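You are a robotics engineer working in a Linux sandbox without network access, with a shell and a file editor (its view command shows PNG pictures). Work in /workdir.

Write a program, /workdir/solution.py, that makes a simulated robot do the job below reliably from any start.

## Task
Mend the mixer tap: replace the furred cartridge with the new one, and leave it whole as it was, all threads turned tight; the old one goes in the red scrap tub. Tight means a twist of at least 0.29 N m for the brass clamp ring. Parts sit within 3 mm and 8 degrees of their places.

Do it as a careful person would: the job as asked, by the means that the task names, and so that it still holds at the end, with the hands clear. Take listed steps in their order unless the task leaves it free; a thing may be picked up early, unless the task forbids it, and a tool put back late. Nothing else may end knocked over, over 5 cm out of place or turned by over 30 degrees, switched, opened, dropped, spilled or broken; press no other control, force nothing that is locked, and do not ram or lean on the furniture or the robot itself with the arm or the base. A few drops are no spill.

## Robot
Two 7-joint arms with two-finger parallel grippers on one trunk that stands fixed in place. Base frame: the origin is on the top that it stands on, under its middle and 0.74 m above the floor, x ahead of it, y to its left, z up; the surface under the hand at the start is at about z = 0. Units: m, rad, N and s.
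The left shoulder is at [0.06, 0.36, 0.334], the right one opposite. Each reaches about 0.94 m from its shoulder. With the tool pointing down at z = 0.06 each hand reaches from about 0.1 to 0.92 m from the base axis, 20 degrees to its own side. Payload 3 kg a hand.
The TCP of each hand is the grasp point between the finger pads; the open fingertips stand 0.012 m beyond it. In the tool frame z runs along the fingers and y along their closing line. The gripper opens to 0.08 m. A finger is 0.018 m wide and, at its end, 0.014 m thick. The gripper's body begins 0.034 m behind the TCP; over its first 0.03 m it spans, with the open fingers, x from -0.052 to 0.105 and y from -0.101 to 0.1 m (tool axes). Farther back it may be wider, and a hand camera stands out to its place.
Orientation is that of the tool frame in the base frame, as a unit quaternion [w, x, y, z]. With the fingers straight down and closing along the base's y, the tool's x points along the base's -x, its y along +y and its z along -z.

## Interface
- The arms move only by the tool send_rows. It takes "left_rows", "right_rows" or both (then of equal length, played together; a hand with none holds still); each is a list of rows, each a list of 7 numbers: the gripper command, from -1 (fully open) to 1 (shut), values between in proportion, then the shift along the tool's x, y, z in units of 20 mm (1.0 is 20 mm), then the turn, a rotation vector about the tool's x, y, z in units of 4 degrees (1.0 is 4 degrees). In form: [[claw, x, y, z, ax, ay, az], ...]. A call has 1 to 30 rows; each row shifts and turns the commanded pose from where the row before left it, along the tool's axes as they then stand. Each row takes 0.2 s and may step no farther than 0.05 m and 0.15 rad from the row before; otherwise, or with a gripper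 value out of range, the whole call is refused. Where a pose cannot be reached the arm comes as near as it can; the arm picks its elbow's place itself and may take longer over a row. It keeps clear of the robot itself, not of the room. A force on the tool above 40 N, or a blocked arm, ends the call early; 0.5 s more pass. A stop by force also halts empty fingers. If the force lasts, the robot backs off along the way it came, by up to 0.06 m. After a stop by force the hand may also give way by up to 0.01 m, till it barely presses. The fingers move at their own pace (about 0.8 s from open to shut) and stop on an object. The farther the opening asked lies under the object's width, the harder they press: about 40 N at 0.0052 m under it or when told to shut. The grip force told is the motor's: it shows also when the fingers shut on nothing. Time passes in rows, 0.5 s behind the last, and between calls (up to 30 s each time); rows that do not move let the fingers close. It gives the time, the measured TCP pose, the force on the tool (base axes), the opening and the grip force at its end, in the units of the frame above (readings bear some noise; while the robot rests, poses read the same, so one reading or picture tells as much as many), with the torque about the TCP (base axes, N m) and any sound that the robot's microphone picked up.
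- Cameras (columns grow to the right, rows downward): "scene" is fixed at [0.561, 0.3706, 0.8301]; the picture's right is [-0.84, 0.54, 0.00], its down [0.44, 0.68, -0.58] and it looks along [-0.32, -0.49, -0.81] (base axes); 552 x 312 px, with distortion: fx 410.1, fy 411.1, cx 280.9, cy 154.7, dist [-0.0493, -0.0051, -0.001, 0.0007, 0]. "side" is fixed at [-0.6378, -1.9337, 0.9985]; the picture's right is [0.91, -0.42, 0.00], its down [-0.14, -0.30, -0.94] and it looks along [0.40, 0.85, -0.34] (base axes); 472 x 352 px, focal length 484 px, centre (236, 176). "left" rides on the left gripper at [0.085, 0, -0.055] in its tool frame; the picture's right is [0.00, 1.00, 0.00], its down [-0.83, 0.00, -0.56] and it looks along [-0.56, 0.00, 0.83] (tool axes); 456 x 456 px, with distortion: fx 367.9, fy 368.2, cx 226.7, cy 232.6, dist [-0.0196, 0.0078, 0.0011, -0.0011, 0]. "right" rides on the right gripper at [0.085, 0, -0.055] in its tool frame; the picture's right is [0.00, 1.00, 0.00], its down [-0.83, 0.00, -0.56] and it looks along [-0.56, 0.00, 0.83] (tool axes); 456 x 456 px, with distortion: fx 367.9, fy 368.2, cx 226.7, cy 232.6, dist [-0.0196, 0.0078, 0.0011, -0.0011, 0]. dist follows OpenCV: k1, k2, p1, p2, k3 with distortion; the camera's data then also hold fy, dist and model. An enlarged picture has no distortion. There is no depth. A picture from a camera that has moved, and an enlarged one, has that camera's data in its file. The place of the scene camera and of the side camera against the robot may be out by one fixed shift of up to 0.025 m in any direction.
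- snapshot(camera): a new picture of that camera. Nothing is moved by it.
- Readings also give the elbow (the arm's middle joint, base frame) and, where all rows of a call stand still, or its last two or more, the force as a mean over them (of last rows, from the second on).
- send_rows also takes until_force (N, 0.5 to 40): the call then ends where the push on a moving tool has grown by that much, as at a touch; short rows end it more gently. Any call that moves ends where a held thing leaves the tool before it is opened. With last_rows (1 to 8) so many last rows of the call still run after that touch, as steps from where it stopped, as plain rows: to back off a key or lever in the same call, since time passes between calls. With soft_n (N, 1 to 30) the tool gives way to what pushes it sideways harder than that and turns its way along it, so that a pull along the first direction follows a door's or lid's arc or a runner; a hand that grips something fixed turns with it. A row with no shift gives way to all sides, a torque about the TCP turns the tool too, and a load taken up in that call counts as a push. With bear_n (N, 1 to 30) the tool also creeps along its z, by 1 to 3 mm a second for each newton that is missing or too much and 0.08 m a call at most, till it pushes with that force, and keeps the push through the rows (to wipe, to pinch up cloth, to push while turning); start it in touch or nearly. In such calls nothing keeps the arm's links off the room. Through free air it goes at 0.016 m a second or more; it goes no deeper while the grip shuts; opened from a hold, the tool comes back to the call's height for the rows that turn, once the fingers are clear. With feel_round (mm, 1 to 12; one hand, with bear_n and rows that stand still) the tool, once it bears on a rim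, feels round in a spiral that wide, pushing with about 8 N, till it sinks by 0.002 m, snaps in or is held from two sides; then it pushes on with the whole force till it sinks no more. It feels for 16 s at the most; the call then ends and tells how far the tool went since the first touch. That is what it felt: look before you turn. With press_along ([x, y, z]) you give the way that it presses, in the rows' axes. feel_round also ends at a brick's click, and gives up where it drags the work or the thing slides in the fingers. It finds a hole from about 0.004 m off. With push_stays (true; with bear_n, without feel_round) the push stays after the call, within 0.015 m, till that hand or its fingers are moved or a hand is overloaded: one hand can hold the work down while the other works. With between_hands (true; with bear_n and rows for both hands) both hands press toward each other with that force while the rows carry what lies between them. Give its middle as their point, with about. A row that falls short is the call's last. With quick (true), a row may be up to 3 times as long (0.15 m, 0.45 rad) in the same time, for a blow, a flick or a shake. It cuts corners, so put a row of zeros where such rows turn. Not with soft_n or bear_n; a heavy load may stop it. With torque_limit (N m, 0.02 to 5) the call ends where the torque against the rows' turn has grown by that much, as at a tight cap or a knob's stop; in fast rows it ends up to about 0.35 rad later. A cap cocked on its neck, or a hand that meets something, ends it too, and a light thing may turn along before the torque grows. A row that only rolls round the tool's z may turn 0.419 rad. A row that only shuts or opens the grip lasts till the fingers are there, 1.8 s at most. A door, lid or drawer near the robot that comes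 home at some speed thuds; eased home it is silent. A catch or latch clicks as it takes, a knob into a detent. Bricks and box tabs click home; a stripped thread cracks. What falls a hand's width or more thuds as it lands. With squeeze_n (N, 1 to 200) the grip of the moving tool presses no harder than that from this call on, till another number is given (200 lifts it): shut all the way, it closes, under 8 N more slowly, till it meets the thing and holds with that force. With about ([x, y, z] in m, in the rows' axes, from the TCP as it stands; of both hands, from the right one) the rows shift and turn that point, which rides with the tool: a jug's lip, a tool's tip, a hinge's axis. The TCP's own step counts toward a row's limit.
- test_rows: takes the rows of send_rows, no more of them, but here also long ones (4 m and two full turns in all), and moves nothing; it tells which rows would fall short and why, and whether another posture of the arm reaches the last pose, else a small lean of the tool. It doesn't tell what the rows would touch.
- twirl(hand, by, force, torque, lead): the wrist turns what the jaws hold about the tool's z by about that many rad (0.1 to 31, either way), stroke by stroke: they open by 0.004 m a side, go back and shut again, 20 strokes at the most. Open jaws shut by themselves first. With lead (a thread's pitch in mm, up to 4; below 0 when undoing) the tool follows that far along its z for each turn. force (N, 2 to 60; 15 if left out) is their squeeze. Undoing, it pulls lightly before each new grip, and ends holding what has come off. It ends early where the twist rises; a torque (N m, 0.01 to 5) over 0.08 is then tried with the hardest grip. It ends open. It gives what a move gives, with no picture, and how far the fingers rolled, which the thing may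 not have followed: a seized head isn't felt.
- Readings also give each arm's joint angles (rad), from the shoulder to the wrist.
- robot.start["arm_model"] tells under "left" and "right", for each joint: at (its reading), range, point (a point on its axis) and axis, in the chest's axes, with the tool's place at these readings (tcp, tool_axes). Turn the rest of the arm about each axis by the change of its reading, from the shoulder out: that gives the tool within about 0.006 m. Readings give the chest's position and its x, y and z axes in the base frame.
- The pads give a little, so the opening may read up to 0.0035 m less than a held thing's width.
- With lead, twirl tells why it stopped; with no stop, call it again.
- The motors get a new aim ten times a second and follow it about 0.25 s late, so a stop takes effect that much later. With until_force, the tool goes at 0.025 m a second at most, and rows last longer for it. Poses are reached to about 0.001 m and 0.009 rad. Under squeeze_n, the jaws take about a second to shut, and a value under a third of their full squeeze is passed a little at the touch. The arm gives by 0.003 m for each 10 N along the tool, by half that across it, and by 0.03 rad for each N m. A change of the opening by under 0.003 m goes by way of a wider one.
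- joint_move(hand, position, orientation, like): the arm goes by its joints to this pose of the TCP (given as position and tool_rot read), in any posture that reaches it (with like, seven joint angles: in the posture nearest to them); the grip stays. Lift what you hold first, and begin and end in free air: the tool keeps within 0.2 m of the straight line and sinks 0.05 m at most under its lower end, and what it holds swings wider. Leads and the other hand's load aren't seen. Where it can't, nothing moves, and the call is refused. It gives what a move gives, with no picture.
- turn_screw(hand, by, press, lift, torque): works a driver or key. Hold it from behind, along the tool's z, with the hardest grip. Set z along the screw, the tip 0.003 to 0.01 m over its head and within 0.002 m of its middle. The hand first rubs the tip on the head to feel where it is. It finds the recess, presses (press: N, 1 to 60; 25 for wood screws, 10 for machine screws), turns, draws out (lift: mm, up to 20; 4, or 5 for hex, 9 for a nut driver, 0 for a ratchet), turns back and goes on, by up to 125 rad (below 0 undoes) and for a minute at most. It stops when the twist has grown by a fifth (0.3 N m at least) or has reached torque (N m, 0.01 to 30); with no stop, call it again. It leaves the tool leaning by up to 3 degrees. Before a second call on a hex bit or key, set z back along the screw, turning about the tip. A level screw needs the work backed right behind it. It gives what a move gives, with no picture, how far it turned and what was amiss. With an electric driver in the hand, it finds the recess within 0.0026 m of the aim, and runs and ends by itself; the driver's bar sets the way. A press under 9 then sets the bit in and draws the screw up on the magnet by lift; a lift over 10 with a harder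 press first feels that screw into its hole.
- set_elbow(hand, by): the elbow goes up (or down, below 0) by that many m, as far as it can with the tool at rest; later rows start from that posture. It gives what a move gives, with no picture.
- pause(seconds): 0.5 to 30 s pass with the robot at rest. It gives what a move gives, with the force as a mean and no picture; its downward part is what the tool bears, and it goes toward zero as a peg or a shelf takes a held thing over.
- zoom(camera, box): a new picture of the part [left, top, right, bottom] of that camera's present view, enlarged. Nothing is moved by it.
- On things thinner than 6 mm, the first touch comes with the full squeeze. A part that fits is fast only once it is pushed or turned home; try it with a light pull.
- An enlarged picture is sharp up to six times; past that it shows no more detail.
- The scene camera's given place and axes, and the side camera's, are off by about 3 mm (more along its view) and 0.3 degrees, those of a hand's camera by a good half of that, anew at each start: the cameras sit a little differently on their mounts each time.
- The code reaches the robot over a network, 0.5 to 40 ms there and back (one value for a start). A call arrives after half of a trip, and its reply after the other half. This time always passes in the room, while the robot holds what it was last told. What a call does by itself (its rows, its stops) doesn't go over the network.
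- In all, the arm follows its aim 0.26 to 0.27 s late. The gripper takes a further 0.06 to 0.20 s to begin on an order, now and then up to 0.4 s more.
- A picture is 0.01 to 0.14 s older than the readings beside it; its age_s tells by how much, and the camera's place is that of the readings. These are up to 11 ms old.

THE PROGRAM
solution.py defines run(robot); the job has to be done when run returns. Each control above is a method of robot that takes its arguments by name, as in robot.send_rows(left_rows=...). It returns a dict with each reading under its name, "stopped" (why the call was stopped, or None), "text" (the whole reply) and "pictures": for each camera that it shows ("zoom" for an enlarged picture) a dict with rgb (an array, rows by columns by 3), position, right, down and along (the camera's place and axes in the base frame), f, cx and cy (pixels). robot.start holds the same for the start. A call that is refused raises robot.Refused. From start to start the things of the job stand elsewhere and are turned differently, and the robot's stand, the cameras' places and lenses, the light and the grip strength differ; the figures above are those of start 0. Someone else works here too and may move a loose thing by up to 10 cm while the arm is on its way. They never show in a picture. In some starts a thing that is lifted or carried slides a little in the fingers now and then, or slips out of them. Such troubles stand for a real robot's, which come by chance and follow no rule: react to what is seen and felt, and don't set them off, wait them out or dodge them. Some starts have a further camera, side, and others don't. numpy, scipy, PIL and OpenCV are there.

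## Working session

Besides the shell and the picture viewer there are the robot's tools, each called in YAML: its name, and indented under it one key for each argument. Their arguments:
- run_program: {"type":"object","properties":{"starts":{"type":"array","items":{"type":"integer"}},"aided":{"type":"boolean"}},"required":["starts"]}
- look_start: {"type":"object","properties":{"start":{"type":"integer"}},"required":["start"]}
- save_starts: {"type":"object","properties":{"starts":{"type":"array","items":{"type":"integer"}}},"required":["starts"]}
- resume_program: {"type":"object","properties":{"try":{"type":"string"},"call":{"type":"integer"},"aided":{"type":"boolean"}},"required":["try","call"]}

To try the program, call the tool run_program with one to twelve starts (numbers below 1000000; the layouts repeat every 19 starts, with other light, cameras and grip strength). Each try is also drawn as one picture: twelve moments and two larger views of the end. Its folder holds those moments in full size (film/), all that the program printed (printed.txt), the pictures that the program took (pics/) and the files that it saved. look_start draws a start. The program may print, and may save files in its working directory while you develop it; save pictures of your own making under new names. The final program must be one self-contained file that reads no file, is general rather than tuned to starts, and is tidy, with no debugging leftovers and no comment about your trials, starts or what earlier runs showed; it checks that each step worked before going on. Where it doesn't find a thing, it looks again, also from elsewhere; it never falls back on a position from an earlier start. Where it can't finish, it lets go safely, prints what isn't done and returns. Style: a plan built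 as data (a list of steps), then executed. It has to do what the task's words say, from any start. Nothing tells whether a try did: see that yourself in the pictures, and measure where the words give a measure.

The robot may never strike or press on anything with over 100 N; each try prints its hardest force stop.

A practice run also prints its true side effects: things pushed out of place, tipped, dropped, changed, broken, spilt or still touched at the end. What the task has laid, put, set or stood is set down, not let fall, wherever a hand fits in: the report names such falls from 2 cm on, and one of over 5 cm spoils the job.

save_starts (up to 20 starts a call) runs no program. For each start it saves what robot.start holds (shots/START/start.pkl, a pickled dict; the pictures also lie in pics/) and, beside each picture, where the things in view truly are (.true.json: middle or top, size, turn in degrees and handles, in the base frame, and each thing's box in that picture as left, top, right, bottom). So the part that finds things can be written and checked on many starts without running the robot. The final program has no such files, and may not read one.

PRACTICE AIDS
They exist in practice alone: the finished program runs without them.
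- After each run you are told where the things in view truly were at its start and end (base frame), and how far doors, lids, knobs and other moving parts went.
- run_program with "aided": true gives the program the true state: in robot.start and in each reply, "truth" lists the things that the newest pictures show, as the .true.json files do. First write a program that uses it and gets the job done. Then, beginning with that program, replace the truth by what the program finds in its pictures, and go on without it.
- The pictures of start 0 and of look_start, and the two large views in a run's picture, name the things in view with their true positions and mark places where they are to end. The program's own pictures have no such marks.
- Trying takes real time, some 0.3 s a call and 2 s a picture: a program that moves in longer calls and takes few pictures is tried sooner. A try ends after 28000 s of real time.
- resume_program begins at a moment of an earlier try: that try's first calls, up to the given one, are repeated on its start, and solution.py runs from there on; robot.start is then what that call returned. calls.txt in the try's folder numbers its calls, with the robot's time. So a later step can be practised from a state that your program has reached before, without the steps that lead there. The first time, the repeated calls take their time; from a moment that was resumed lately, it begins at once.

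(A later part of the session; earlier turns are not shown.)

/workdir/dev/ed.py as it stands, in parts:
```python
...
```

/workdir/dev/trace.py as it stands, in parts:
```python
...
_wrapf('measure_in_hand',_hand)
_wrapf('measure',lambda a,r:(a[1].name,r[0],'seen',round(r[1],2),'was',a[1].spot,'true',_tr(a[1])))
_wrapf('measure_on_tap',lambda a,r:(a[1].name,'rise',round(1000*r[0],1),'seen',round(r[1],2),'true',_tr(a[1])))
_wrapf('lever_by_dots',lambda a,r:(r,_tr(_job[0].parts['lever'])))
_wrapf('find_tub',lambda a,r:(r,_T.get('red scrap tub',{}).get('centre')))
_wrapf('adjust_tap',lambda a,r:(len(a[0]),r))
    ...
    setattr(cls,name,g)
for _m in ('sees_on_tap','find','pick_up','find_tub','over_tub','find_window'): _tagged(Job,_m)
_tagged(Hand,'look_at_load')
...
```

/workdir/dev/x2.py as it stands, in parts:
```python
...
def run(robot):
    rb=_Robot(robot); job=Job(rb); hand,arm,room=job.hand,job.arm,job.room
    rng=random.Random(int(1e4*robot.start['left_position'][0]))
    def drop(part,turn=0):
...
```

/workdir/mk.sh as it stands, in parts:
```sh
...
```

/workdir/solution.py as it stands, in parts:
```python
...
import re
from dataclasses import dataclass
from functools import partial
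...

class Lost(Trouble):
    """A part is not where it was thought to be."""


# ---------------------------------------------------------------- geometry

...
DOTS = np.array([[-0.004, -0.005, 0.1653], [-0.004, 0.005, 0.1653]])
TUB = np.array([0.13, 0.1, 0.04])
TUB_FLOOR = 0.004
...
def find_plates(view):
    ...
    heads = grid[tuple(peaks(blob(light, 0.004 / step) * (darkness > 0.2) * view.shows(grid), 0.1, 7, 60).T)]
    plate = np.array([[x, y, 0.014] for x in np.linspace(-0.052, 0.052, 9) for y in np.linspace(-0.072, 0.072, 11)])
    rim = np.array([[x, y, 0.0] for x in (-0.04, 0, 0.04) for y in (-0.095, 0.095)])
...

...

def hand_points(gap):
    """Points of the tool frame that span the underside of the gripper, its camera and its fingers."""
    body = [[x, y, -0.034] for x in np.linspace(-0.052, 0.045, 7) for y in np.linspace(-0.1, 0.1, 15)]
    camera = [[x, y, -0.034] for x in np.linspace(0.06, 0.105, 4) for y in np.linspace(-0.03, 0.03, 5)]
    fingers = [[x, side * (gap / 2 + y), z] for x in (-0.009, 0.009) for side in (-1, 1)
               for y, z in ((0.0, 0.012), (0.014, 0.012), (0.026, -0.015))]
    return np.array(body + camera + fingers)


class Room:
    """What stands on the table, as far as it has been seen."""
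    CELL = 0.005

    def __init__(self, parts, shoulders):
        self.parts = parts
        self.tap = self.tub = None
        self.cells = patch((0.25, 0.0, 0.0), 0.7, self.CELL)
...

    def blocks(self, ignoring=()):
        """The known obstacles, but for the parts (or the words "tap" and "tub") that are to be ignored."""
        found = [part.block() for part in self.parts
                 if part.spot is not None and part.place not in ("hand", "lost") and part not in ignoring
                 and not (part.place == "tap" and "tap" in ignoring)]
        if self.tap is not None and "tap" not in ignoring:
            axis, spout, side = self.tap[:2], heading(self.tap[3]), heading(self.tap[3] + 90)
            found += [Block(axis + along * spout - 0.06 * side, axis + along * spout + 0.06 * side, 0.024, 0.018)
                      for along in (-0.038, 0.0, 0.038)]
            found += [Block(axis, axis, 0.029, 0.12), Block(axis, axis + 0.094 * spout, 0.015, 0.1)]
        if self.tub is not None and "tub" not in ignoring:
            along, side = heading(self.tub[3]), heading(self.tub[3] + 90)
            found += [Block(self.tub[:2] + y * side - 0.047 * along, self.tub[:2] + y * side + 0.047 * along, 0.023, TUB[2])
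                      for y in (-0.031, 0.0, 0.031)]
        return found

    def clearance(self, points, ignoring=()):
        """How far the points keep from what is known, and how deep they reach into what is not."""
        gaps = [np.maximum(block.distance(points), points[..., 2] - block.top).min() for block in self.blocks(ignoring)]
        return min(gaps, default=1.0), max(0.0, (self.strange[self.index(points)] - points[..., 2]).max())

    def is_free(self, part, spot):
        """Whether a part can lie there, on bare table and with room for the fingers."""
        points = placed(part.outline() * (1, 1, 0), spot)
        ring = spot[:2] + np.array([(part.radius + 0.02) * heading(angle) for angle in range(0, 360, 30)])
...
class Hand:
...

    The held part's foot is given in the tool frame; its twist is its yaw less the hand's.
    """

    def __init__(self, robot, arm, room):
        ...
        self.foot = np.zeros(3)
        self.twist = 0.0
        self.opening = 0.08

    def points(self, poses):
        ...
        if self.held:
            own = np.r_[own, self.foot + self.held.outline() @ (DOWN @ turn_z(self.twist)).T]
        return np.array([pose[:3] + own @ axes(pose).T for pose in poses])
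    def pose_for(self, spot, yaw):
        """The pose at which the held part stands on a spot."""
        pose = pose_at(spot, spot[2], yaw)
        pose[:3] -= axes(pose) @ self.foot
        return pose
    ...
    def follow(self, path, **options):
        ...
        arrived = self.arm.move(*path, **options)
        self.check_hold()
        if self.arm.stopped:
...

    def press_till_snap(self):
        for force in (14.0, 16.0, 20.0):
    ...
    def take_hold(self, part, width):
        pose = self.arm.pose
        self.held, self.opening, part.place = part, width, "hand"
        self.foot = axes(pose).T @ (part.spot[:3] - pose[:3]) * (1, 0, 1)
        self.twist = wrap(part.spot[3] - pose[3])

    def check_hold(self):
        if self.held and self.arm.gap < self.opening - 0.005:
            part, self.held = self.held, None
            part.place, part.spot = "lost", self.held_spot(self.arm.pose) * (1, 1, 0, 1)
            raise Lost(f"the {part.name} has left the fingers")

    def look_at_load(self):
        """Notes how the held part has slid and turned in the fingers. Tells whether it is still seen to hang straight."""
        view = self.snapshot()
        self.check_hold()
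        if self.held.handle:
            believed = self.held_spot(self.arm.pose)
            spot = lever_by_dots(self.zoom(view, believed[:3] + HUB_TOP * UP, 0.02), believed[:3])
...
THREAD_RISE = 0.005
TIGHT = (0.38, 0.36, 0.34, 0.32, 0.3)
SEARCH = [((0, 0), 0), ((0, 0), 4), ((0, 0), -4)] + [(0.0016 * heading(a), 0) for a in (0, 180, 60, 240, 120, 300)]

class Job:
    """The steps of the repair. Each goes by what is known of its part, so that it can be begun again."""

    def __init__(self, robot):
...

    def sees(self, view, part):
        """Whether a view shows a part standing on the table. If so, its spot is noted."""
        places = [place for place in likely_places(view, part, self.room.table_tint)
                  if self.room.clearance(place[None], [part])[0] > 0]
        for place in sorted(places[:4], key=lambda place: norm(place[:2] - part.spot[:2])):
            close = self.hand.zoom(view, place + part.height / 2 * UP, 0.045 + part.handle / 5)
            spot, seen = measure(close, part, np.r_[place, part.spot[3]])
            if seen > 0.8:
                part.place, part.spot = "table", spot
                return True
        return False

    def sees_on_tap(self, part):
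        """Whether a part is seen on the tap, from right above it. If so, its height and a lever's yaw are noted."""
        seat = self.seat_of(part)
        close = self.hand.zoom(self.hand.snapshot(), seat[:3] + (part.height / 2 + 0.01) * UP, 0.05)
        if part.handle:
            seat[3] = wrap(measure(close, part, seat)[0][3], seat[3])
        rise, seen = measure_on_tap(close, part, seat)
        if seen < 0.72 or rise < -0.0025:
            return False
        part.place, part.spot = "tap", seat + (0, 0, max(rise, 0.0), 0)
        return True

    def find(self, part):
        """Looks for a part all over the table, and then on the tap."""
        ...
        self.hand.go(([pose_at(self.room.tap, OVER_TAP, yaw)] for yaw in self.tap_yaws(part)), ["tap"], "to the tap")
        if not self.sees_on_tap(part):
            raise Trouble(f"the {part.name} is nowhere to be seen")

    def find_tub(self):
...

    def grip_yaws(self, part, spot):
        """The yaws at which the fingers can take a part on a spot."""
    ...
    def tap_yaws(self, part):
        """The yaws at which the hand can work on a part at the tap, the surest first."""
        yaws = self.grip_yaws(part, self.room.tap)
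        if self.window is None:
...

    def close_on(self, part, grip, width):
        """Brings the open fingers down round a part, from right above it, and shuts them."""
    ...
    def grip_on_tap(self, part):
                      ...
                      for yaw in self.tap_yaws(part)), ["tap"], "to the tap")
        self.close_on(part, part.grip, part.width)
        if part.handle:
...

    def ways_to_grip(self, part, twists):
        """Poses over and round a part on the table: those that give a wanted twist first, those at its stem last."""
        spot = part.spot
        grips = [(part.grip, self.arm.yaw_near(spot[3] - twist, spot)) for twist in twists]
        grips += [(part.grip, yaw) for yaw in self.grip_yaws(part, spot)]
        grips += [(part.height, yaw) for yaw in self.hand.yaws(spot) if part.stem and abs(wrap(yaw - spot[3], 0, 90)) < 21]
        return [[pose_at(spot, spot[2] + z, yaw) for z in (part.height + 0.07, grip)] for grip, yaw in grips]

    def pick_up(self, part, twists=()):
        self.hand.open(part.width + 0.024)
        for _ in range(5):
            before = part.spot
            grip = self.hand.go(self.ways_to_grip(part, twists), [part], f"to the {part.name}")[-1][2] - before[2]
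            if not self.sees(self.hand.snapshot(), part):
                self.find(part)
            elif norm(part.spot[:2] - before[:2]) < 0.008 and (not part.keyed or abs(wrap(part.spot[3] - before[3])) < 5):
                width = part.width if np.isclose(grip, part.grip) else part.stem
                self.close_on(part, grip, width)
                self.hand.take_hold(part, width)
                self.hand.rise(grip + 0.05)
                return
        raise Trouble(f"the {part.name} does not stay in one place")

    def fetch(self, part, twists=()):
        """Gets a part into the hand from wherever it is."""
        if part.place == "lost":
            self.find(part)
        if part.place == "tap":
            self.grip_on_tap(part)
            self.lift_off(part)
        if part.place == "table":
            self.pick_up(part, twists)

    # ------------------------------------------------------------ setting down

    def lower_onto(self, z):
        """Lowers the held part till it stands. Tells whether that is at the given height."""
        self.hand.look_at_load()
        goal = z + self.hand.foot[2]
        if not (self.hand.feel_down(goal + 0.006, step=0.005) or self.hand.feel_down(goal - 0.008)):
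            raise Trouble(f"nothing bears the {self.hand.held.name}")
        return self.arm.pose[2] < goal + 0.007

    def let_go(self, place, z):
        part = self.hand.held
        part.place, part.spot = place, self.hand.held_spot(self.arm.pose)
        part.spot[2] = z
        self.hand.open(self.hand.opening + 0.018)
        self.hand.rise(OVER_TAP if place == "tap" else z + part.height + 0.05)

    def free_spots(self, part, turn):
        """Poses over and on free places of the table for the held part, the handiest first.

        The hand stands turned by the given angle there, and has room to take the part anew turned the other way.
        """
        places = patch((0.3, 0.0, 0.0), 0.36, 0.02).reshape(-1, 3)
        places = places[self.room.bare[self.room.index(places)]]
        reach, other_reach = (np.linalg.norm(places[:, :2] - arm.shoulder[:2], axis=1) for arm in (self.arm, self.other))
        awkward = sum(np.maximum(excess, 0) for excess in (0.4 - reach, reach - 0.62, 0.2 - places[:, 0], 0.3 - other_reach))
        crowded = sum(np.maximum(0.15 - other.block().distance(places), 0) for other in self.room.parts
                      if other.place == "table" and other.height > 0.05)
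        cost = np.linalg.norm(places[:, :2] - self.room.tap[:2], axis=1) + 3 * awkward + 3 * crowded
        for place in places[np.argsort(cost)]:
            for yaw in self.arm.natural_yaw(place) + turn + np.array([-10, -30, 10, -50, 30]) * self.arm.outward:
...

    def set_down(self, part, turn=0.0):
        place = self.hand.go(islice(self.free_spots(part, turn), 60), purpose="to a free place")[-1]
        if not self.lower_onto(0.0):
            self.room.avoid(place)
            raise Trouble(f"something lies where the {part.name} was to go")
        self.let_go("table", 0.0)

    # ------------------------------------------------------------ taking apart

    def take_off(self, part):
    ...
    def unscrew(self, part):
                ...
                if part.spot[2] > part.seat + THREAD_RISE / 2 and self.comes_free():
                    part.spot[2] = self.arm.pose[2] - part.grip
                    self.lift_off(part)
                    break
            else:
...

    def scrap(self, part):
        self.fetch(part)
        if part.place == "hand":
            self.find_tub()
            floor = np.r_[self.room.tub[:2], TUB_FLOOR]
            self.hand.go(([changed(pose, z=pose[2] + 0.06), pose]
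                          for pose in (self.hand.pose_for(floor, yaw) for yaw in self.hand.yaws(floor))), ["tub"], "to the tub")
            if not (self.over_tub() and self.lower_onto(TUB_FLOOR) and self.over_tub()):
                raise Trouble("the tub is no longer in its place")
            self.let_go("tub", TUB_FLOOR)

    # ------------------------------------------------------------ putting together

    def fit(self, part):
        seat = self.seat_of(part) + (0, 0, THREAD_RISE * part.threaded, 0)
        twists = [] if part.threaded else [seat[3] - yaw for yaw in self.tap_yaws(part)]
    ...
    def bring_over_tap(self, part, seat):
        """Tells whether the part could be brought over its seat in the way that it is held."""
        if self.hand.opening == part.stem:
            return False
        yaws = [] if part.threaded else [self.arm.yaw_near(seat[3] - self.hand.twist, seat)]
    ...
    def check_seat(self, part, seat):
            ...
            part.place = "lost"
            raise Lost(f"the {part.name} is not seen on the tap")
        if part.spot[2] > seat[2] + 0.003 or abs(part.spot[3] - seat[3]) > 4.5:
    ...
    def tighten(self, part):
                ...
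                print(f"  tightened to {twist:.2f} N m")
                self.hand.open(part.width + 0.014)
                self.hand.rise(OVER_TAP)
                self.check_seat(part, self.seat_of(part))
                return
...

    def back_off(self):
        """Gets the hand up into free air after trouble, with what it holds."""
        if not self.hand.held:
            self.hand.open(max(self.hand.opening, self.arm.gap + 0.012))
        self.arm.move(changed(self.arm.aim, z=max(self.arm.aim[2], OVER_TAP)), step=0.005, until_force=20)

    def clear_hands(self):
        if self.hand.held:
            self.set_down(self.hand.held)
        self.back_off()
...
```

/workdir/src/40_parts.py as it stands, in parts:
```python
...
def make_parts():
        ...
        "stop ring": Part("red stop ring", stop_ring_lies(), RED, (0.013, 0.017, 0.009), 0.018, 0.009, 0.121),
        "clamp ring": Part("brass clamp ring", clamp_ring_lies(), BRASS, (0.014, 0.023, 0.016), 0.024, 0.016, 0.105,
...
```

```bash
cd /workdir && python3 - <<'E'
import sys; sys.path.insert(0,'dev')
from ed import *
# ---- room
subdef('50_room','hand_points','''
def hand_points(gap):
    """Points of the tool frame that span the underside of the gripper, its camera, its fingers and the wrist."""
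    body = [[x, y, -0.034] for x in np.linspace(-0.052, 0.045, 7) for y in np.linspace(-0.1, 0.1, 15)]
    camera = [[x, y, -0.034] for x in np.linspace(0.06, 0.105, 4) for y in np.linspace(-0.03, 0.03, 5)]
    fingers = [[x, side * (gap / 2 + y), z] for x in (-0.009, 0.009) for side in (-1, 1)
               for y, z in ((0.0, 0.012), (0.014, 0.012), (0.026, -0.015))]
    wrist = [[-0.052, y, z] for y in np.linspace(-0.06, 0.06, 5) for z in np.linspace(-0.06, -0.27, 8)]
    return np.array(body + camera + fingers + wrist)


def least_height(pitch):
    """How near the TCP of a pitched hand may come to the table."""
    cos, sin = heading(pitch)
    return 0.0015 + max(0.012 * cos + 0.009 * abs(sin), 0.052 * sin - 0.04 * cos)
''')
subdef('50_room','blocks','''
    def blocks(self, ignoring=()):
        """The known obstacles, but for the parts (or the words "tap", "plate" and "tub") that are to be ignored."""
        found = [part.block() for part in self.parts
                 if part.spot is not None and part.place not in ("hand", "lost") and part not in ignoring
                 and not (part.place == "tap" and "tap" in ignoring)]
        if self.tap is not None and "tap" not in ignoring:
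            axis, spout, side = self.tap[:2], heading(self.tap[3]), heading(self.tap[3] + 90)
            found += [Block(axis, axis, 0.029, 0.12), Block(axis, axis + 0.094 * spout, 0.015, 0.1)]
            found += [Block(axis + along * spout - 0.06 * side, axis + along * spout + 0.06 * side, 0.024, 0.018)
                      for along in (-0.038, 0.0, 0.038) if "plate" not in ignoring]
        if self.tub is not None and "tub" not in ignoring:
            along, side = heading(self.tub[3]), heading(self.tub[3] + 90)
            found += [Block(self.tub[:2] + y * side - 0.047 * along, self.tub[:2] + y * side + 0.047 * along, 0.023, TUB[2])
                      for y in (-0.031, 0.0, 0.031)]
        return found

    def ground(self, place):
        """What a thing at a place lies on, and the height of that."""
        for name, spot, size, height in (("plate", self.tap, PLATE, PLATE[2]), ("tub", self.tub, TUB, TUB_FLOOR)):
            if np.all(abs((place[:3] - spot[:3]) @ turn_z(spot[3]))[:2] < size[:2] / 2):
                return name, height
        return "table", 0.0
''')
sub('50_room',"points = placed(part.outline() * (1, 1, 0), spot)","points = part.outline(spot) * (1, 1, 0)")
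sub('30_tap',"TUB = np.array","PLATE = np.array([0.12, 0.16, 0.014])\nTUB = np.array")
sub('30_tap',"plate = np.array([[x, y, 0.014] for","plate = np.array([[x, y, PLATE[2]] for")
# ---- hand
sub('60_hand','''    The held part's foot is given in the tool frame; its twist is its yaw less the hand's.
''','''    The held part's spot is given in the tool frame, as its foot; its twist is its yaw less the hand's.
    It stands level when the hand has the pitch at which it was taken.
''')
sub('60_hand',"        self.twist = 0.0\n","        self.twist = self.pitch = 0.0\n")
sub('60_hand',"own = np.r_[own, self.foot + self.held.outline() @ (DOWN @ turn_z(self.twist)).T]",
 "level = axes(pose_at((0, 0), 0, 0, self.pitch))\n            own = np.r_[own, self.foot + self.held.outline(np.r_[0, 0, 0, self.twist]) @ level]")
sub('60_hand',"pose = pose_at(spot, spot[2], yaw)\n","pose = pose_at(spot, spot[2], yaw, self.pitch)\n")
sub('60_hand',"        self.twist = wrap(part.spot[3] - pose[3])\n","""        self.twist, self.pitch = wrap(part.spot[3] - pose[3]), round(self.arm.aim[4] / 5) * 5.0

    @property
    def holds_square(self):
        \"\"\"Whether the held part is upright and gripped from straight above, at its proper place.\"\"\"
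        return not self.held.fallen and self.pitch == 0 and self.opening == self.held.width
""")
subdef('60_hand','check_hold','''
    def check_hold(self):
        """Raises trouble if the fingers have closed on a thinner place of the held part, or on nothing."""
        part = self.held
        if part and self.arm.gap < self.opening - 0.005:
            self.arm.hold_still(4)
            if self.arm.gap > 0.003:
                self.opening, self.foot = self.arm.gap, self.foot + (0.0, 0.0, 0.03)
                raise Trouble(f"the {part.name} has slid in the fingers")
            self.held, part.place, part.spot = None, "lost", self.held_spot(self.arm.pose) * (1, 1, 0, 1)
            raise Trouble(f"the {part.name} has left the fingers")
''')
sub('60_hand',"""        view = self.snapshot()
        self.check_hold()
""","""        if not self.holds_square:
            return False
        view = self.snapshot()
        self.check_hold()
""")
sub('60_hand',"""    def press_till_snap(self):""",'''    def press_level(self):
        """Presses a part that hangs askew onto what is under it, till it sinks no more."""
        for _ in range(10):
            before = self.arm.pose[2]
            self.bear(7.0)
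            if self.arm.pose[2] > before - 0.001:
                break

    def press_till_snap(self):''')
sub('00_head','''

class Lost(Trouble):
    """A part is not where it was thought to be."""
''','')
# ---- job
subdef('70_job','sees','''
    def sees(self, view, part):
        """Whether a view shows a part lying loose. If so, its spot and the way it lies are noted."""
        room, best = self.room, (max(FAIR_FIT - 0.06 * part.misses, POOR_FIT), None, None)
        places = [place for place in likely_places(view, part, room.table_tint, part.place == "lost" or part.fallen)
                  if room.clearance(place[None], [part, "plate", "tub"])[0] > 0]
        for place in sorted(places[:6], key=lambda place: norm(place[:2] - part.spot[:2])):
            place[2] = room.ground(place)[1]
            close = self.hand.zoom(view, place + part.height / 2 * UP, 0.045 + part.handle / (2 if part.place == "lost" or part.fallen else 5))
            best = max(best, recognise(close, part, place), key=lambda fit: fit[0])
            if best[0] > GOOD_FIT:
                break
        if best[1]:
            part.place, part.lie, part.spot = "table", *best[1:]
        return bool(best[1])
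''')
subdef('70_job','sees_on_tap','''
    def sees_on_tap(self, part):
        """Whether a part is seen on the tap, from right above it. If so, its height and a lever's yaw are noted."""
        seat = self.seat_of(part)
        close = self.hand.zoom(self.hand.snapshot(), seat[:3] + (part.height / 2 + 0.01) * UP, 0.05)
        if part.handle and (spot := measure(close, part, part.upright, seat)) is not None:
            seat[3] = wrap(spot[3], seat[3])
        rise, seen = measure_on_tap(close, part, seat)
        if seen < 0.72 or rise < -0.0025:
            return False
        part.place, part.lie, part.spot = "tap", part.upright, seat + (0, 0, max(rise, 0.0), 0)
        return True
''')
sub('70_job','''        if not self.sees_on_tap(part):
            raise Trouble(f"the {part.name} is nowhere to be seen")''','''        if not self.sees_on_tap(part):
            part.place, part.misses = "lost", part.misses + 1
            raise Trouble(f"the {part.name} is nowhere to be seen")''')
subdef('70_job','grip_yaws','''
    def grip_yaws(self, lie, spot):
        """The yaws at which the fingers can take a part on a spot, the easiest first."""
        yaws = self.hand.yaws(spot) if lie.play else [self.arm.yaw_near(spot[3] + turn, spot) for turn in (0, 180)]
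        if lie.play < 90:
            yaws = [yaw for yaw in yaws if abs(wrap(yaw - spot[3], 0, 180)) < lie.play + 1]
            yaws.sort(key=lambda yaw: abs(yaw - self.arm.natural_yaw(spot)) + 2 * abs(wrap(yaw - spot[3], 0, 180)))
        return yaws
''')
sub('70_job',"yaws = self.grip_yaws(part, self.room.tap)","yaws = self.grip_yaws(part.upright, self.room.tap)")
subdef('70_job','close_on','''
    def close_on(self, part, goal, width):
        """Brings the open fingers down round a part, from right above it, and shuts them."""
        self.arm.settle(changed(goal, z=part.block().top + 0.018), within=0.0012)
        if self.hand.feel_down(goal[2], force=4, step=0.005):
            raise Trouble(f"the fingers met something on their way round the {part.name}")
        self.arm.settle(goal)
        if not self.hand.shut_on(width):
            part.place = "lost"
            raise Trouble(f"the fingers did not find the {part.name}")
''')
sub('70_job',"self.close_on(part, part.grip, part.width)","self.close_on(part, grip_pose(part.upright, part.spot, self.arm.aim[3]), part.width)")
subdef('70_job','ways_to_grip','''
    def ways_to_grip(self, part, twists):
        """Poses over and round a loose part: those that give a wanted twist first, then any upright, then leaning ones."""
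        lie, spot = part.lie, part.spot
        yaws = self.grip_yaws(lie, spot)
        grips = [grip_pose(lie, spot, yaw) for yaw in [self.arm.yaw_near(spot[3] - twist, spot) for twist in twists] + yaws]
        grips += [pose_at(spot, spot[2] + part.height, yaw) for yaw in self.hand.yaws(spot)
                  if part.stem and not part.fallen and abs(wrap(yaw - spot[3], 0, 90)) < 21]
        grips += [grip_pose(lie, spot, yaw, pitch) for yaw in yaws[::1 + len(yaws) // 10] for pitch in (25, 45, -25)]
        return [[changed(grip, z=part.block().top + 0.07), grip] for grip in grips]

    def approach(self, part, ways):
        """Brings the open hand over a loose part, till the part is seen where the way leads. Gives the pose of the grip."""
        for _ in range(5):
            lie, spot = part.lie, part.spot
            self.hand.open(lie.width + (0.034 if part.fallen and part.handle else 0.024))
            grip = self.hand.go(ways(), [part, self.room.ground(spot)[0]], f"to the {part.name}")[1]
            if not self.sees(self.hand.snapshot(), part):
                self.find(part)
                continue
            shift, turn = part.spot - spot, abs(wrap(part.spot[3] - spot[3])) * (part.keyed or lie.play < 90)
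            if part.lie is lie and norm(shift[:3]) < 0.008 and turn < 5:
                return grip + (*shift[:3], wrap(shift[3]) * (lie.play == 0), 0, 0)
        raise Trouble(f"the {part.name} does not stay in one place")
''')
subdef('70_job','pick_up','''
    def pick_up(self, part, twists=()):
        grip = self.approach(part, partial(self.ways_to_grip, part, twists))
        width = part.stem if part.stem and grip[2] > part.spot[2] + part.height - 0.005 else part.lie.width
        self.close_on(part, grip, width)
        self.hand.take_hold(part, width)
        self.hand.rise(grip[2] + 0.05)
''')
subdef('70_job','fetch','''
    def fetch(self, part, twists=()):
        """Gets a part into the hand, upright, from wherever it is."""
        self.stand_up(part)
        if part.place == "tap":
            self.grip_on_tap(part)
            self.lift_off(part)
        if part.place == "table":
            self.pick_up(part, twists)

    # ------------------------------------------------------------ standing up what has fallen

    def stand_up(self, part):
        """Finds a lost part, and turns a fallen one onto its foot. Where there is no room for that, it is moved first."""
        for _ in range(6):
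            if part.place == "lost":
                self.find(part)
            if not part.fallen:
                return
            if part.place == "table":
                try:
                    self.tip_over(part)
                except NoWay:
                    self.pick_up(part)
            if part.place == "hand":
                self.set_down(part)
        raise Trouble(f"the {part.name} does not stand up")

    def ways_to_tip(self, lie, spot):
        """Poses over and round a fallen part, and those of the turns that stand it up."""
        for yaw in self.grip_yaws(lie, spot):
            if lie.tips and (not lie.sideways or abs(wrap(yaw - spot[3])) < 90):
                grip = grip_pose(lie, spot, yaw, lie.tips[0][0])
                high = changed(grip, z=spot[2] + TIPPING_HEIGHT)
                way = [changed(grip, z=spot[2] + 0.11), grip]
                for start, end in lie.tips:
                    way += [changed(high, pitch=start), changed(high, pitch=end), changed(grip, z=spot[2] + least_height(end), pitch=end)]
                yield way + [drawn_back(way[-1], 0.05)]

    def tip_over(self, part):
        grip = self.approach(part, lambda: self.ways_to_tip(part.lie, part.spot))
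        lie, ground = part.lie, part.spot[2]
        self.close_on(part, grip, lie.width)
        part.place = "lost"
        for number, (start, end) in enumerate(lie.tips):
            if number:
                self.hand.move(changed(self.arm.aim, pitch=start))
                self.hand.shut_on(lie.width)
            high = changed(self.arm.aim, z=ground + TIPPING_HEIGHT)
            self.hand.move(high, changed(high, pitch=end), step=0.006, turn=5)
            self.hand.feel_down(ground + least_height(end), force=2.5, step=0.0015)
            self.hand.open(lie.width + 0.009)
        self.hand.move(drawn_back(self.arm.aim, 0.05), step=0.004)
        self.hand.open(0.08)
        self.hand.rise(OVER_TAP)
''')
subdef('70_job','lower_onto','''
    def lower_onto(self, z):
        """Lowers the held part till it stands. Tells whether that is at the given height, and not on something else."""
        def height():
            return self.hand.held_spot(self.arm.pose)[2] - z

        self.hand.look_at_load()
        if not (self.hand.feel_down(self.arm.pose[2] - height() + 0.006, step=0.005) or self.hand.feel_down(z + 0.006)):
            raise Trouble(f"nothing bears the {self.hand.held.name}")
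        if height() < 0.007 or self.hand.look_at_load():
            return height() < 0.007
        self.hand.press_level()
        return True
''')
sub('70_job','''        self.hand.rise(OVER_TAP if place == "tap" else z + part.height + 0.05)''','''        self.hand.rise(OVER_TAP if place == "tap" else part.block().top + 0.05)''')
subdef('70_job','free_places' if False else 'free_spots','''
    def free_places(self):
        """The bare places of the table, the handiest first."""
        places = patch((0.3, 0.0, 0.0), 0.36, 0.02).reshape(-1, 3)
        places = places[self.room.bare[self.room.index(places)]]
        reach, other_reach = (np.linalg.norm(places[:, :2] - arm.shoulder[:2], axis=1) for arm in (self.arm, self.other))
        awkward = sum(np.maximum(excess, 0) for excess in (0.4 - reach, reach - 0.62, 0.2 - places[:, 0], 0.3 - other_reach))
        crowded = sum(np.maximum(0.15 - other.block().distance(places), 0) for other in self.room.parts
                      if other.place == "table" and other.height > 0.05)
        return places[np.argsort(np.linalg.norm(places[:, :2] - self.room.tap[:2], axis=1) + 3 * awkward + 3 * crowded)]

    def fits_at(self, part, pose):
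        return self.room.is_free(part, self.hand.held_spot(pose)) and self.room.clearance(self.hand.points([pose]))[0] > 0.012

    def ways_to_set_down(self, part, turn):
        """Poses over and on free places for the held part.

        The hand stands turned by the given angle there, and has room to take the part anew turned the other way.
        """
        for place in self.free_places():
            for yaw in self.arm.natural_yaw(place) + turn + np.array([-10, -30, 10, -50, 30]) * self.arm.outward:
                if self.fits_at(part, pose := self.hand.pose_for(place, yaw)):
                    yield [changed(pose, z=pose[2] + 0.06), changed(pose, yaw=yaw - 2 * turn, pitch=0.0), pose]
                    break

    def ways_to_lay_down(self, part):
        """Poses over and on free places for a fallen part, and those that stand it up there."""
        for place, turn in product(self.free_places()[::3], TIPPING_TURNS):
            spot = np.r_[place, self.arm.natural_yaw(place) + turn * self.arm.outward]
            pose = self.hand.pose_for(place, self.arm.yaw_near(spot[3] - self.hand.twist * (part.lie.play < 90), place))
            if self.fits_at(part, pose):
                for way in islice(self.ways_to_tip(replace(part.lie, play=0), spot), 1):
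                    if self.room.clearance(self.hand.points(way))[0] > 0.012:
                        yield [changed(pose, z=pose[2] + 0.06), pose, *way]
''')
subdef('70_job','set_down','''
    def set_down(self, part, turn=0.0):
        ways = self.ways_to_lay_down(part) if part.fallen else self.ways_to_set_down(part, turn)
        self.hand.go(islice(ways, 60), purpose="to a free place")
        if not self.lower_onto(0.0):
            self.room.avoid(self.arm.pose)
            raise Trouble(f"something lies where the {part.name} was to go")
        self.let_go("table", 0.0)
''')
sub('70_job','''                    part.spot[2] = self.arm.pose[2] - part.grip
''','''                    part.spot[2] = self.arm.pose[2] - part.grip
                    self.hand.move(changed(self.arm.aim, yaw=(low + high) / 2), turn=11)
''')
subdef('70_job','scrap','''
    def scrap(self, part):
        if part.place == "lost":
            self.find(part)
        self.find_tub()
        if part.place == "table" and self.room.ground(part.spot)[0] == "tub":
            return
        self.fetch(part)
        floor = np.r_[self.room.tub[:2], TUB_FLOOR]
        self.hand.go(([changed(pose, z=pose[2] + 0.06), pose]
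                      for pose in (self.hand.pose_for(floor, yaw) for yaw in self.hand.yaws(floor))), ["tub"], "to the tub")
        if not (self.over_tub() and self.lower_onto(TUB_FLOOR) and self.over_tub()):
            raise Trouble("the tub is no longer in its place")
        self.let_go("tub", TUB_FLOOR)
''')
sub('70_job',"        if self.hand.opening == part.stem:\n","        if not self.hand.holds_square:\n")
sub('70_job','''            self.hand.look_at_load()
        return False''','''            if not self.hand.look_at_load():
                break
        return False''')
sub('70_job','raise Lost(f"the {part.name} is not seen on the tap")','raise Trouble(f"the {part.name} is not seen on the tap")')
sub('70_job','''                self.hand.open(part.width + 0.014)
''','''                self.hand.open(part.width + 0.014)
                self.hand.move(changed(self.arm.aim, yaw=(low + high) / 2), turn=20)
''')
subdef('70_job','back_off','''
    def back_off(self):
        """Gets the hand up into free air after trouble, with what it holds; turned, if it cannot go straight up."""
        if not self.hand.held:
            self.hand.open(max(self.hand.opening, self.arm.gap + 0.012))
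        top = changed(self.arm.aim, z=max(self.arm.aim[2], OVER_TAP))
        goals = [changed(top, yaw=top[3] + turn) for turn in (0, 20, -20, 45, -45)]
        self.arm.move(next((goal for goal in goals if not self.arm.rehearse([goal])[1]), top), step=0.005, until_force=20)
''')
sub('70_job','''TIGHT = (''','''GOOD_FIT, FAIR_FIT, POOR_FIT = 0.55, 0.46, 0.34
TIPPING_HEIGHT = 0.045
TIPPING_TURNS = (-110, -80, -140)
TIGHT = (''')
sub('70_job','''

class Job:''','''

def grip_pose(lie, spot, yaw, pitch=0.0):
    return pose_at(spot[:2] + lie.ahead * heading(spot[3]), spot[2] + max(lie.grip, least_height(pitch)), yaw, pitch)


def drawn_back(pose, distance):
    return np.r_[pose[:3] - distance * axes(pose)[:, 2], pose[3:]]


class Job:''')
sub('00_head','import dataclass','import dataclass, replace')
sub('60_hand','''        self.held, self.opening, part.place = part, width, "hand"''','''        self.held, self.opening, part.place, part.misses = part, width, "hand", 0''')
E
python3 - <<'E'
s=open('/workdir/dev/trace.py').read()
s=s.replace("""_wrapf('measure',lambda a,r:(a[1].name,r[0],'seen',round(r[1],2),'was',a[1].spot,'true',_tr(a[1])))""",
"""_wrapf('recognise',lambda a,r:(a[1].name,'at',a[2][:2],'score',round(r[0],2),'lie',r[1] and a[1].lies.index(r[1]),r[2],'was',a[1].spot,'true',_T.get(_NAMES.get(a[1].name,a[1].name),{}).get('centre'),_tr(a[1])))""")
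s=s.replace("_wrapf('lever_by_dots',lambda a,r:(r,_tr(_job[0].parts['lever'])))\n","")
s=s.replace("'find_window'): _tagged","'find_window','tip_over'): _tagged")
open('/workdir/dev/trace.py','w').write(s)
E
./mk.sh trace; grep -n "Lost" solution.py
```

```text
1841 solution.py
```

```bash
cd /workdir && cat > dev/x3.py <<'E'
import random
def run(robot):
    rb=_Robot(robot); job=Job(rb); hand,arm,room=job.hand,job.arm,job.room
    rng=random.Random(int(1e4*robot.start['left_position'][0]))
    def truth(part):
        hand.snapshot(); t=_T.get(_NAMES.get(part.name,part.name)); return t and (t['centre'],t['tilt'])
    def drop(part):
        spots=list(islice(job.ways_to_set_down(part,0),25)); rng.shuffle(spots)
        hand.rise(OVER_TAP); hand.go_to_hub()
        for s in spots:
            p=s[-1]
            if room.strange[room.index(p[:3]+patch((0,0,0),0.06,0.02))].max()>0: continue
            for yaw in (-170,-140,-200,-110):
                pose=pose_at(p,rng.uniform(0.17,0.19),yaw+rng.uniform(-15,15),rng.choice((85,95) if 'cart' in part.name or 'stop' in part.name else (95,115,120,125)))
                back=pose[:3]-np.outer((0.1,0.2,0.3),axes(pose)[:,2])
                if room.clearance(back-(0,0,0.08))[1]>0 or room.clearance(back-(0,0,0.08))[0]<0.03: continue
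                if 'cart' in part.name or 'stop' in part.name: pose[2]=0.075
                q=arm.posture(pose,35)
                if q is not None and arm.jump(changed(pose,z=0.32),q):
                    arm.move(pose); hand.open(0.08); arm.hold_still(4); arm.move(changed(pose,z=0.32))
                    h=pose_at(HUBS[0],0.32,arm.natural_yaw(HUBS[0])); arm.jump(h,arm.posture(h,35))
                    part.place,part.spot='lost',np.r_[p[:2],0,0]; log('DROPPED',part.name,pose); return
        log('NO DROP'); job.set_down(part)
    for name,action,part in PLAN[:2]: carry_out(job,action,part)
    for k in ('lever','dome','stop ring','clamp ring','new cartridge'):
        part=job.parts[k]; print(k)
        if k=='clamp ring': carry_out(job,Job.unscrew,k)
        if k=='new cartridge': carry_out(job,Job.find,k)
        try: job.fetch(part); drop(part)
        except Trouble as e: print('  x',e)
        carry_out(job,Job.find,k); print('  LIES '+str((k,part.lies.index(part.lie),truth(part))))
        ok=carry_out(job,Job.stand_up,k); print('  RESULT '+str((k,ok,part.lies.index(part.lie),truth(part))))
        if not ok: break
E
./mk.sh trace x3
```

```text
1874 solution.py
```

run_program:
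  starts: [1,3,5,12]
  aided: true

```text
start 1: the program ran to its end; ended at 444 s after 423 calls; force stops 0; side effects: none; picture: runs/027_start1/film.png
truly, at the start (base frame, m): new cartridge middle [0.236, 0.018, 0.036], turned -62.0 degrees; chrome dome middle [0.06, -0.2, 0.12], turned 90.0 degrees; mixer lever middle [0.093, -0.2, 0.155], turned 90.0 degrees; red scrap tub top [0.345, -0.04, 0.004], turned -84.0 degrees
truly, at the end (base frame, m): new cartridge middle [0.28, -0.102, 0.036], turned 145.0 degrees; red stop ring middle [0.384, 0.14, 0.005], turned -136.0 degrees; chrome dome middle [0.301, -0.18, 0.017], turned 104.0 degrees; mixer lever middle [0.21, 0.072, 0.017], turned 2.0 degrees; furred cartridge middle [0.061, -0.2, 0.117], turned 90.0 degrees; red scrap tub top [0.349, -0.04, 0.004], turned -82.0 degrees; red scrap tub middle [0.349, -0.04, 0.02], turned 98.0 degrees
  LIES ('lever', 0, ([0.211, 0.07, 0.021], 5))
  RESULT ('lever', True, 0, ([0.211, 0.07, 0.021], 5))
  LIES ('dome', 0, ([0.301, -0.18, 0.017], 0))
  RESULT ('dome', True, 0, ([0.301, -0.18, 0.017], 0))
  LIES ('stop ring', 0, ([0.384, 0.14, 0.005], 180))
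  RESULT ('stop ring', True, 0, ([0.384, 0.14, 0.005], 180))
  LIES ('clamp ring', 0, ([0.409, 0.285, 0.008], 0))
  RESULT ('clamp ring', True, 0, ([0.409, 0.285, 0.008], 0))
  LIES ('new cartridge', 0, ([0.28, -0.102, 0.036], 0))
  RESULT ('new cartridge', True, 0, ([0.28, -0.102, 0.036], 0))

start 3: the program ran to its end; ended at 658 s after 1103 calls; force stops 0; side effects: none; picture: runs/027_start3/film.png
truly, at the start (base frame, m): new cartridge middle [0.389, -0.232, 0.036], turned -69.0 degrees; chrome dome middle [0.34, 0.0, 0.12], turned -90.0 degrees; mixer lever middle [0.306, 0.0, 0.155], turned -90.0 degrees; red scrap tub top [0.055, -0.16, 0.004], turned 96.0 degrees; leaflet middle [0.579, 0.107, 0.133], turned -102.0 degrees
truly, at the end (base frame, m): new cartridge middle [0.267, -0.239, 0.036], turned 3.0 degrees; brass clamp ring middle [0.514, -0.163, 0.008], turned 44.0 degrees; chrome dome middle [0.253, 0.104, 0.017], turned 177.0 degrees; mixer lever middle [0.487, 0.238, 0.017], turned -179.0 degrees; furred cartridge middle [0.338, 0.0, 0.117], turned -91.0 degrees; red scrap tub top [0.055, -0.16, 0.004], turned 96.0 degrees; red scrap tub middle [0.055, -0.16, 0.02], turned -84.0 degrees; leaflet middle [0.704, 0.056, 0.133], turned -90.0 degrees
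  LIES ('lever', 1, ([0.478, 0.234, 0.012], 176))
  stopped in row 20 (left hand): the arm was blocked; the commanded pose is now the measured one
  RESULT ('lever', True, 0, ([0.487, 0.238, 0.017], 0))
  LIES ('dome', 0, ([0.253, 0.104, 0.017], 0))
  RESULT ('dome', True, 0, ([0.253, 0.104, 0.017], 0))
  LIES ('stop ring', 0, ([0.376, 0.152, 0.005], 180))
  RESULT ('stop ring', True, 0, ([0.376, 0.152, 0.005], 180))
  LIES ('clamp ring', 1, ([0.383, 0.244, 0.008], 180))
  RESULT ('clamp ring', True, 0, ([0.514, -0.163, 0.008], 0))
  LIES ('new cartridge', 1, ([0.192, -0.098, 0.017], 90))
  RESULT ('new cartridge', True, 0, ([0.267, -0.239, 0.036], 0))

start 5: the program ran to its end; ended at 500 s after 2353 calls; force stops 0; side effects: mixer cartridge is still touched; picture: runs/027_start5/film.png
truly, at the start (base frame, m): new cartridge middle [0.241, -0.013, 0.036], turned -158.0 degrees; chrome dome middle [0.34, 0.1, 0.12], turned -90.0 degrees; mixer lever middle [0.306, 0.1, 0.155], turned -90.0 degrees; red scrap tub top [0.239, -0.173, 0.004], turned -169.0 degrees; leaflet middle [0.523, 0.119, 0.133], turned -89.0 degrees
truly, at the end (base frame, m): new cartridge middle [0.236, -0.085, 0.319], turned -159.0 degrees; red stop ring middle [0.496, -0.195, 0.005], turned 98.0 degrees; brass clamp ring middle [0.191, 0.208, 0.008], turned -105.0 degrees; chrome dome middle [0.353, -0.275, 0.017], turned -179.0 degrees; mixer lever middle [0.328, 0.328, 0.017], turned -105.0 degrees; furred cartridge middle [0.339, 0.1, 0.117], turned -90.0 degrees; red scrap tub top [0.24, -0.177, 0.004], turned -168.0 degrees; red scrap tub middle [0.24, -0.177, 0.02], turned 12.0 degrees; leaflet middle [0.523, 0.119, 0.133], turned -89.0 degrees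; little body lotion bottle middle [0.36, -1.12, 0.036], turned -90.0 degrees
  LIES ('lever', 0, ([0.328, 0.328, 0.017], 0))
  RESULT ('lever', True, 0, ([0.328, 0.328, 0.017], 0))
  LIES ('dome', 0, ([0.353, -0.275, 0.017], 0))
  RESULT ('dome', True, 0, ([0.353, -0.275, 0.017], 0))
  LIES ('stop ring', 0, ([0.496, -0.195, 0.005], 0))
  RESULT ('stop ring', True, 0, ([0.496, -0.195, 0.005], 0))
  LIES ('clamp ring', 0, ([0.191, 0.208, 0.008], 0))
  RESULT ('clamp ring', True, 0, ([0.191, 0.208, 0.008], 0))
  LIES ('new cartridge', 1, ([0.152, 0.019, 0.017], 90))
  no way to a free place
  no way to a free place
  no way to a free place
  no way to a free place
  no way to a free place
  no way to a free place
  RESULT ('new cartridge', False, 1, ([0.236, -0.085, 0.319], 90))

start 12: the program ran to its end; ended at 618 s after 458 calls; force stops 2, the hardest at 62 N; side effects: none; picture: runs/027_start12/film.png
truly, at the start (base frame, m): new cartridge middle [0.22, -0.116, 0.036], turned -130.0 degrees; chrome dome middle [0.34, 0.0, 0.12], turned -90.0 degrees; mixer lever middle [0.306, 0.0, 0.155], turned -90.0 degrees; red scrap tub top [0.055, -0.16, 0.004], turned 96.0 degrees; leaflet middle [0.589, 0.084, 0.133], turned -104.0 degrees
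truly, at the end (base frame, m): new cartridge middle [0.425, 0.347, 0.036], turned -15.0 degrees; red stop ring middle [0.487, 0.309, 0.005], turned -151.0 degrees; brass clamp ring middle [0.334, 0.184, 0.024], turned -145.0 degrees; chrome dome middle [0.359, 0.165, 0.017], turned -91.0 degrees; mixer lever middle [0.399, -0.254, 0.017], turned 21.0 degrees; furred cartridge middle [0.339, 0.0, 0.117], turned -91.0 degrees; red scrap tub top [0.055, -0.16, 0.004], turned 96.0 degrees; little shampoo bottle middle [0.435, 0.58, 0.036], turned -100.0 degrees; leaflet middle [0.591, 0.084, 0.133], turned -104.0 degrees
  x the lever has left the fingers
  LIES ('lever', 1, ([0.437, 0.091, 0.012], 176))
  a pose was out of reach
  RESULT ('lever', True, 0, ([0.399, -0.254, 0.017], 0))
  LIES ('dome', 0, ([0.399, 0.161, 0.017], 0))
  RESULT ('dome', True, 0, ([0.399, 0.161, 0.017], 0))
  LIES ('stop ring', 0, ([0.487, 0.309, 0.005], 0))
  RESULT ('stop ring', True, 0, ([0.487, 0.309, 0.005], 0))
  the brass clamp ring is nowhere to be seen
  LIES ('clamp ring', 0, ([0.334, 0.184, 0.024], 58))
  RESULT ('clamp ring', True, 0, ([0.334, 0.184, 0.024], 58))
  LIES ('new cartridge', 1, ([0.238, 0.104, 0.019], 90))
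  stopped in row 1 (left hand): the arm was blocked; the commanded pose is now the measured one
  RESULT ('new cartridge', True, 0, ([0.425, 0.347, 0.036], 0))
```

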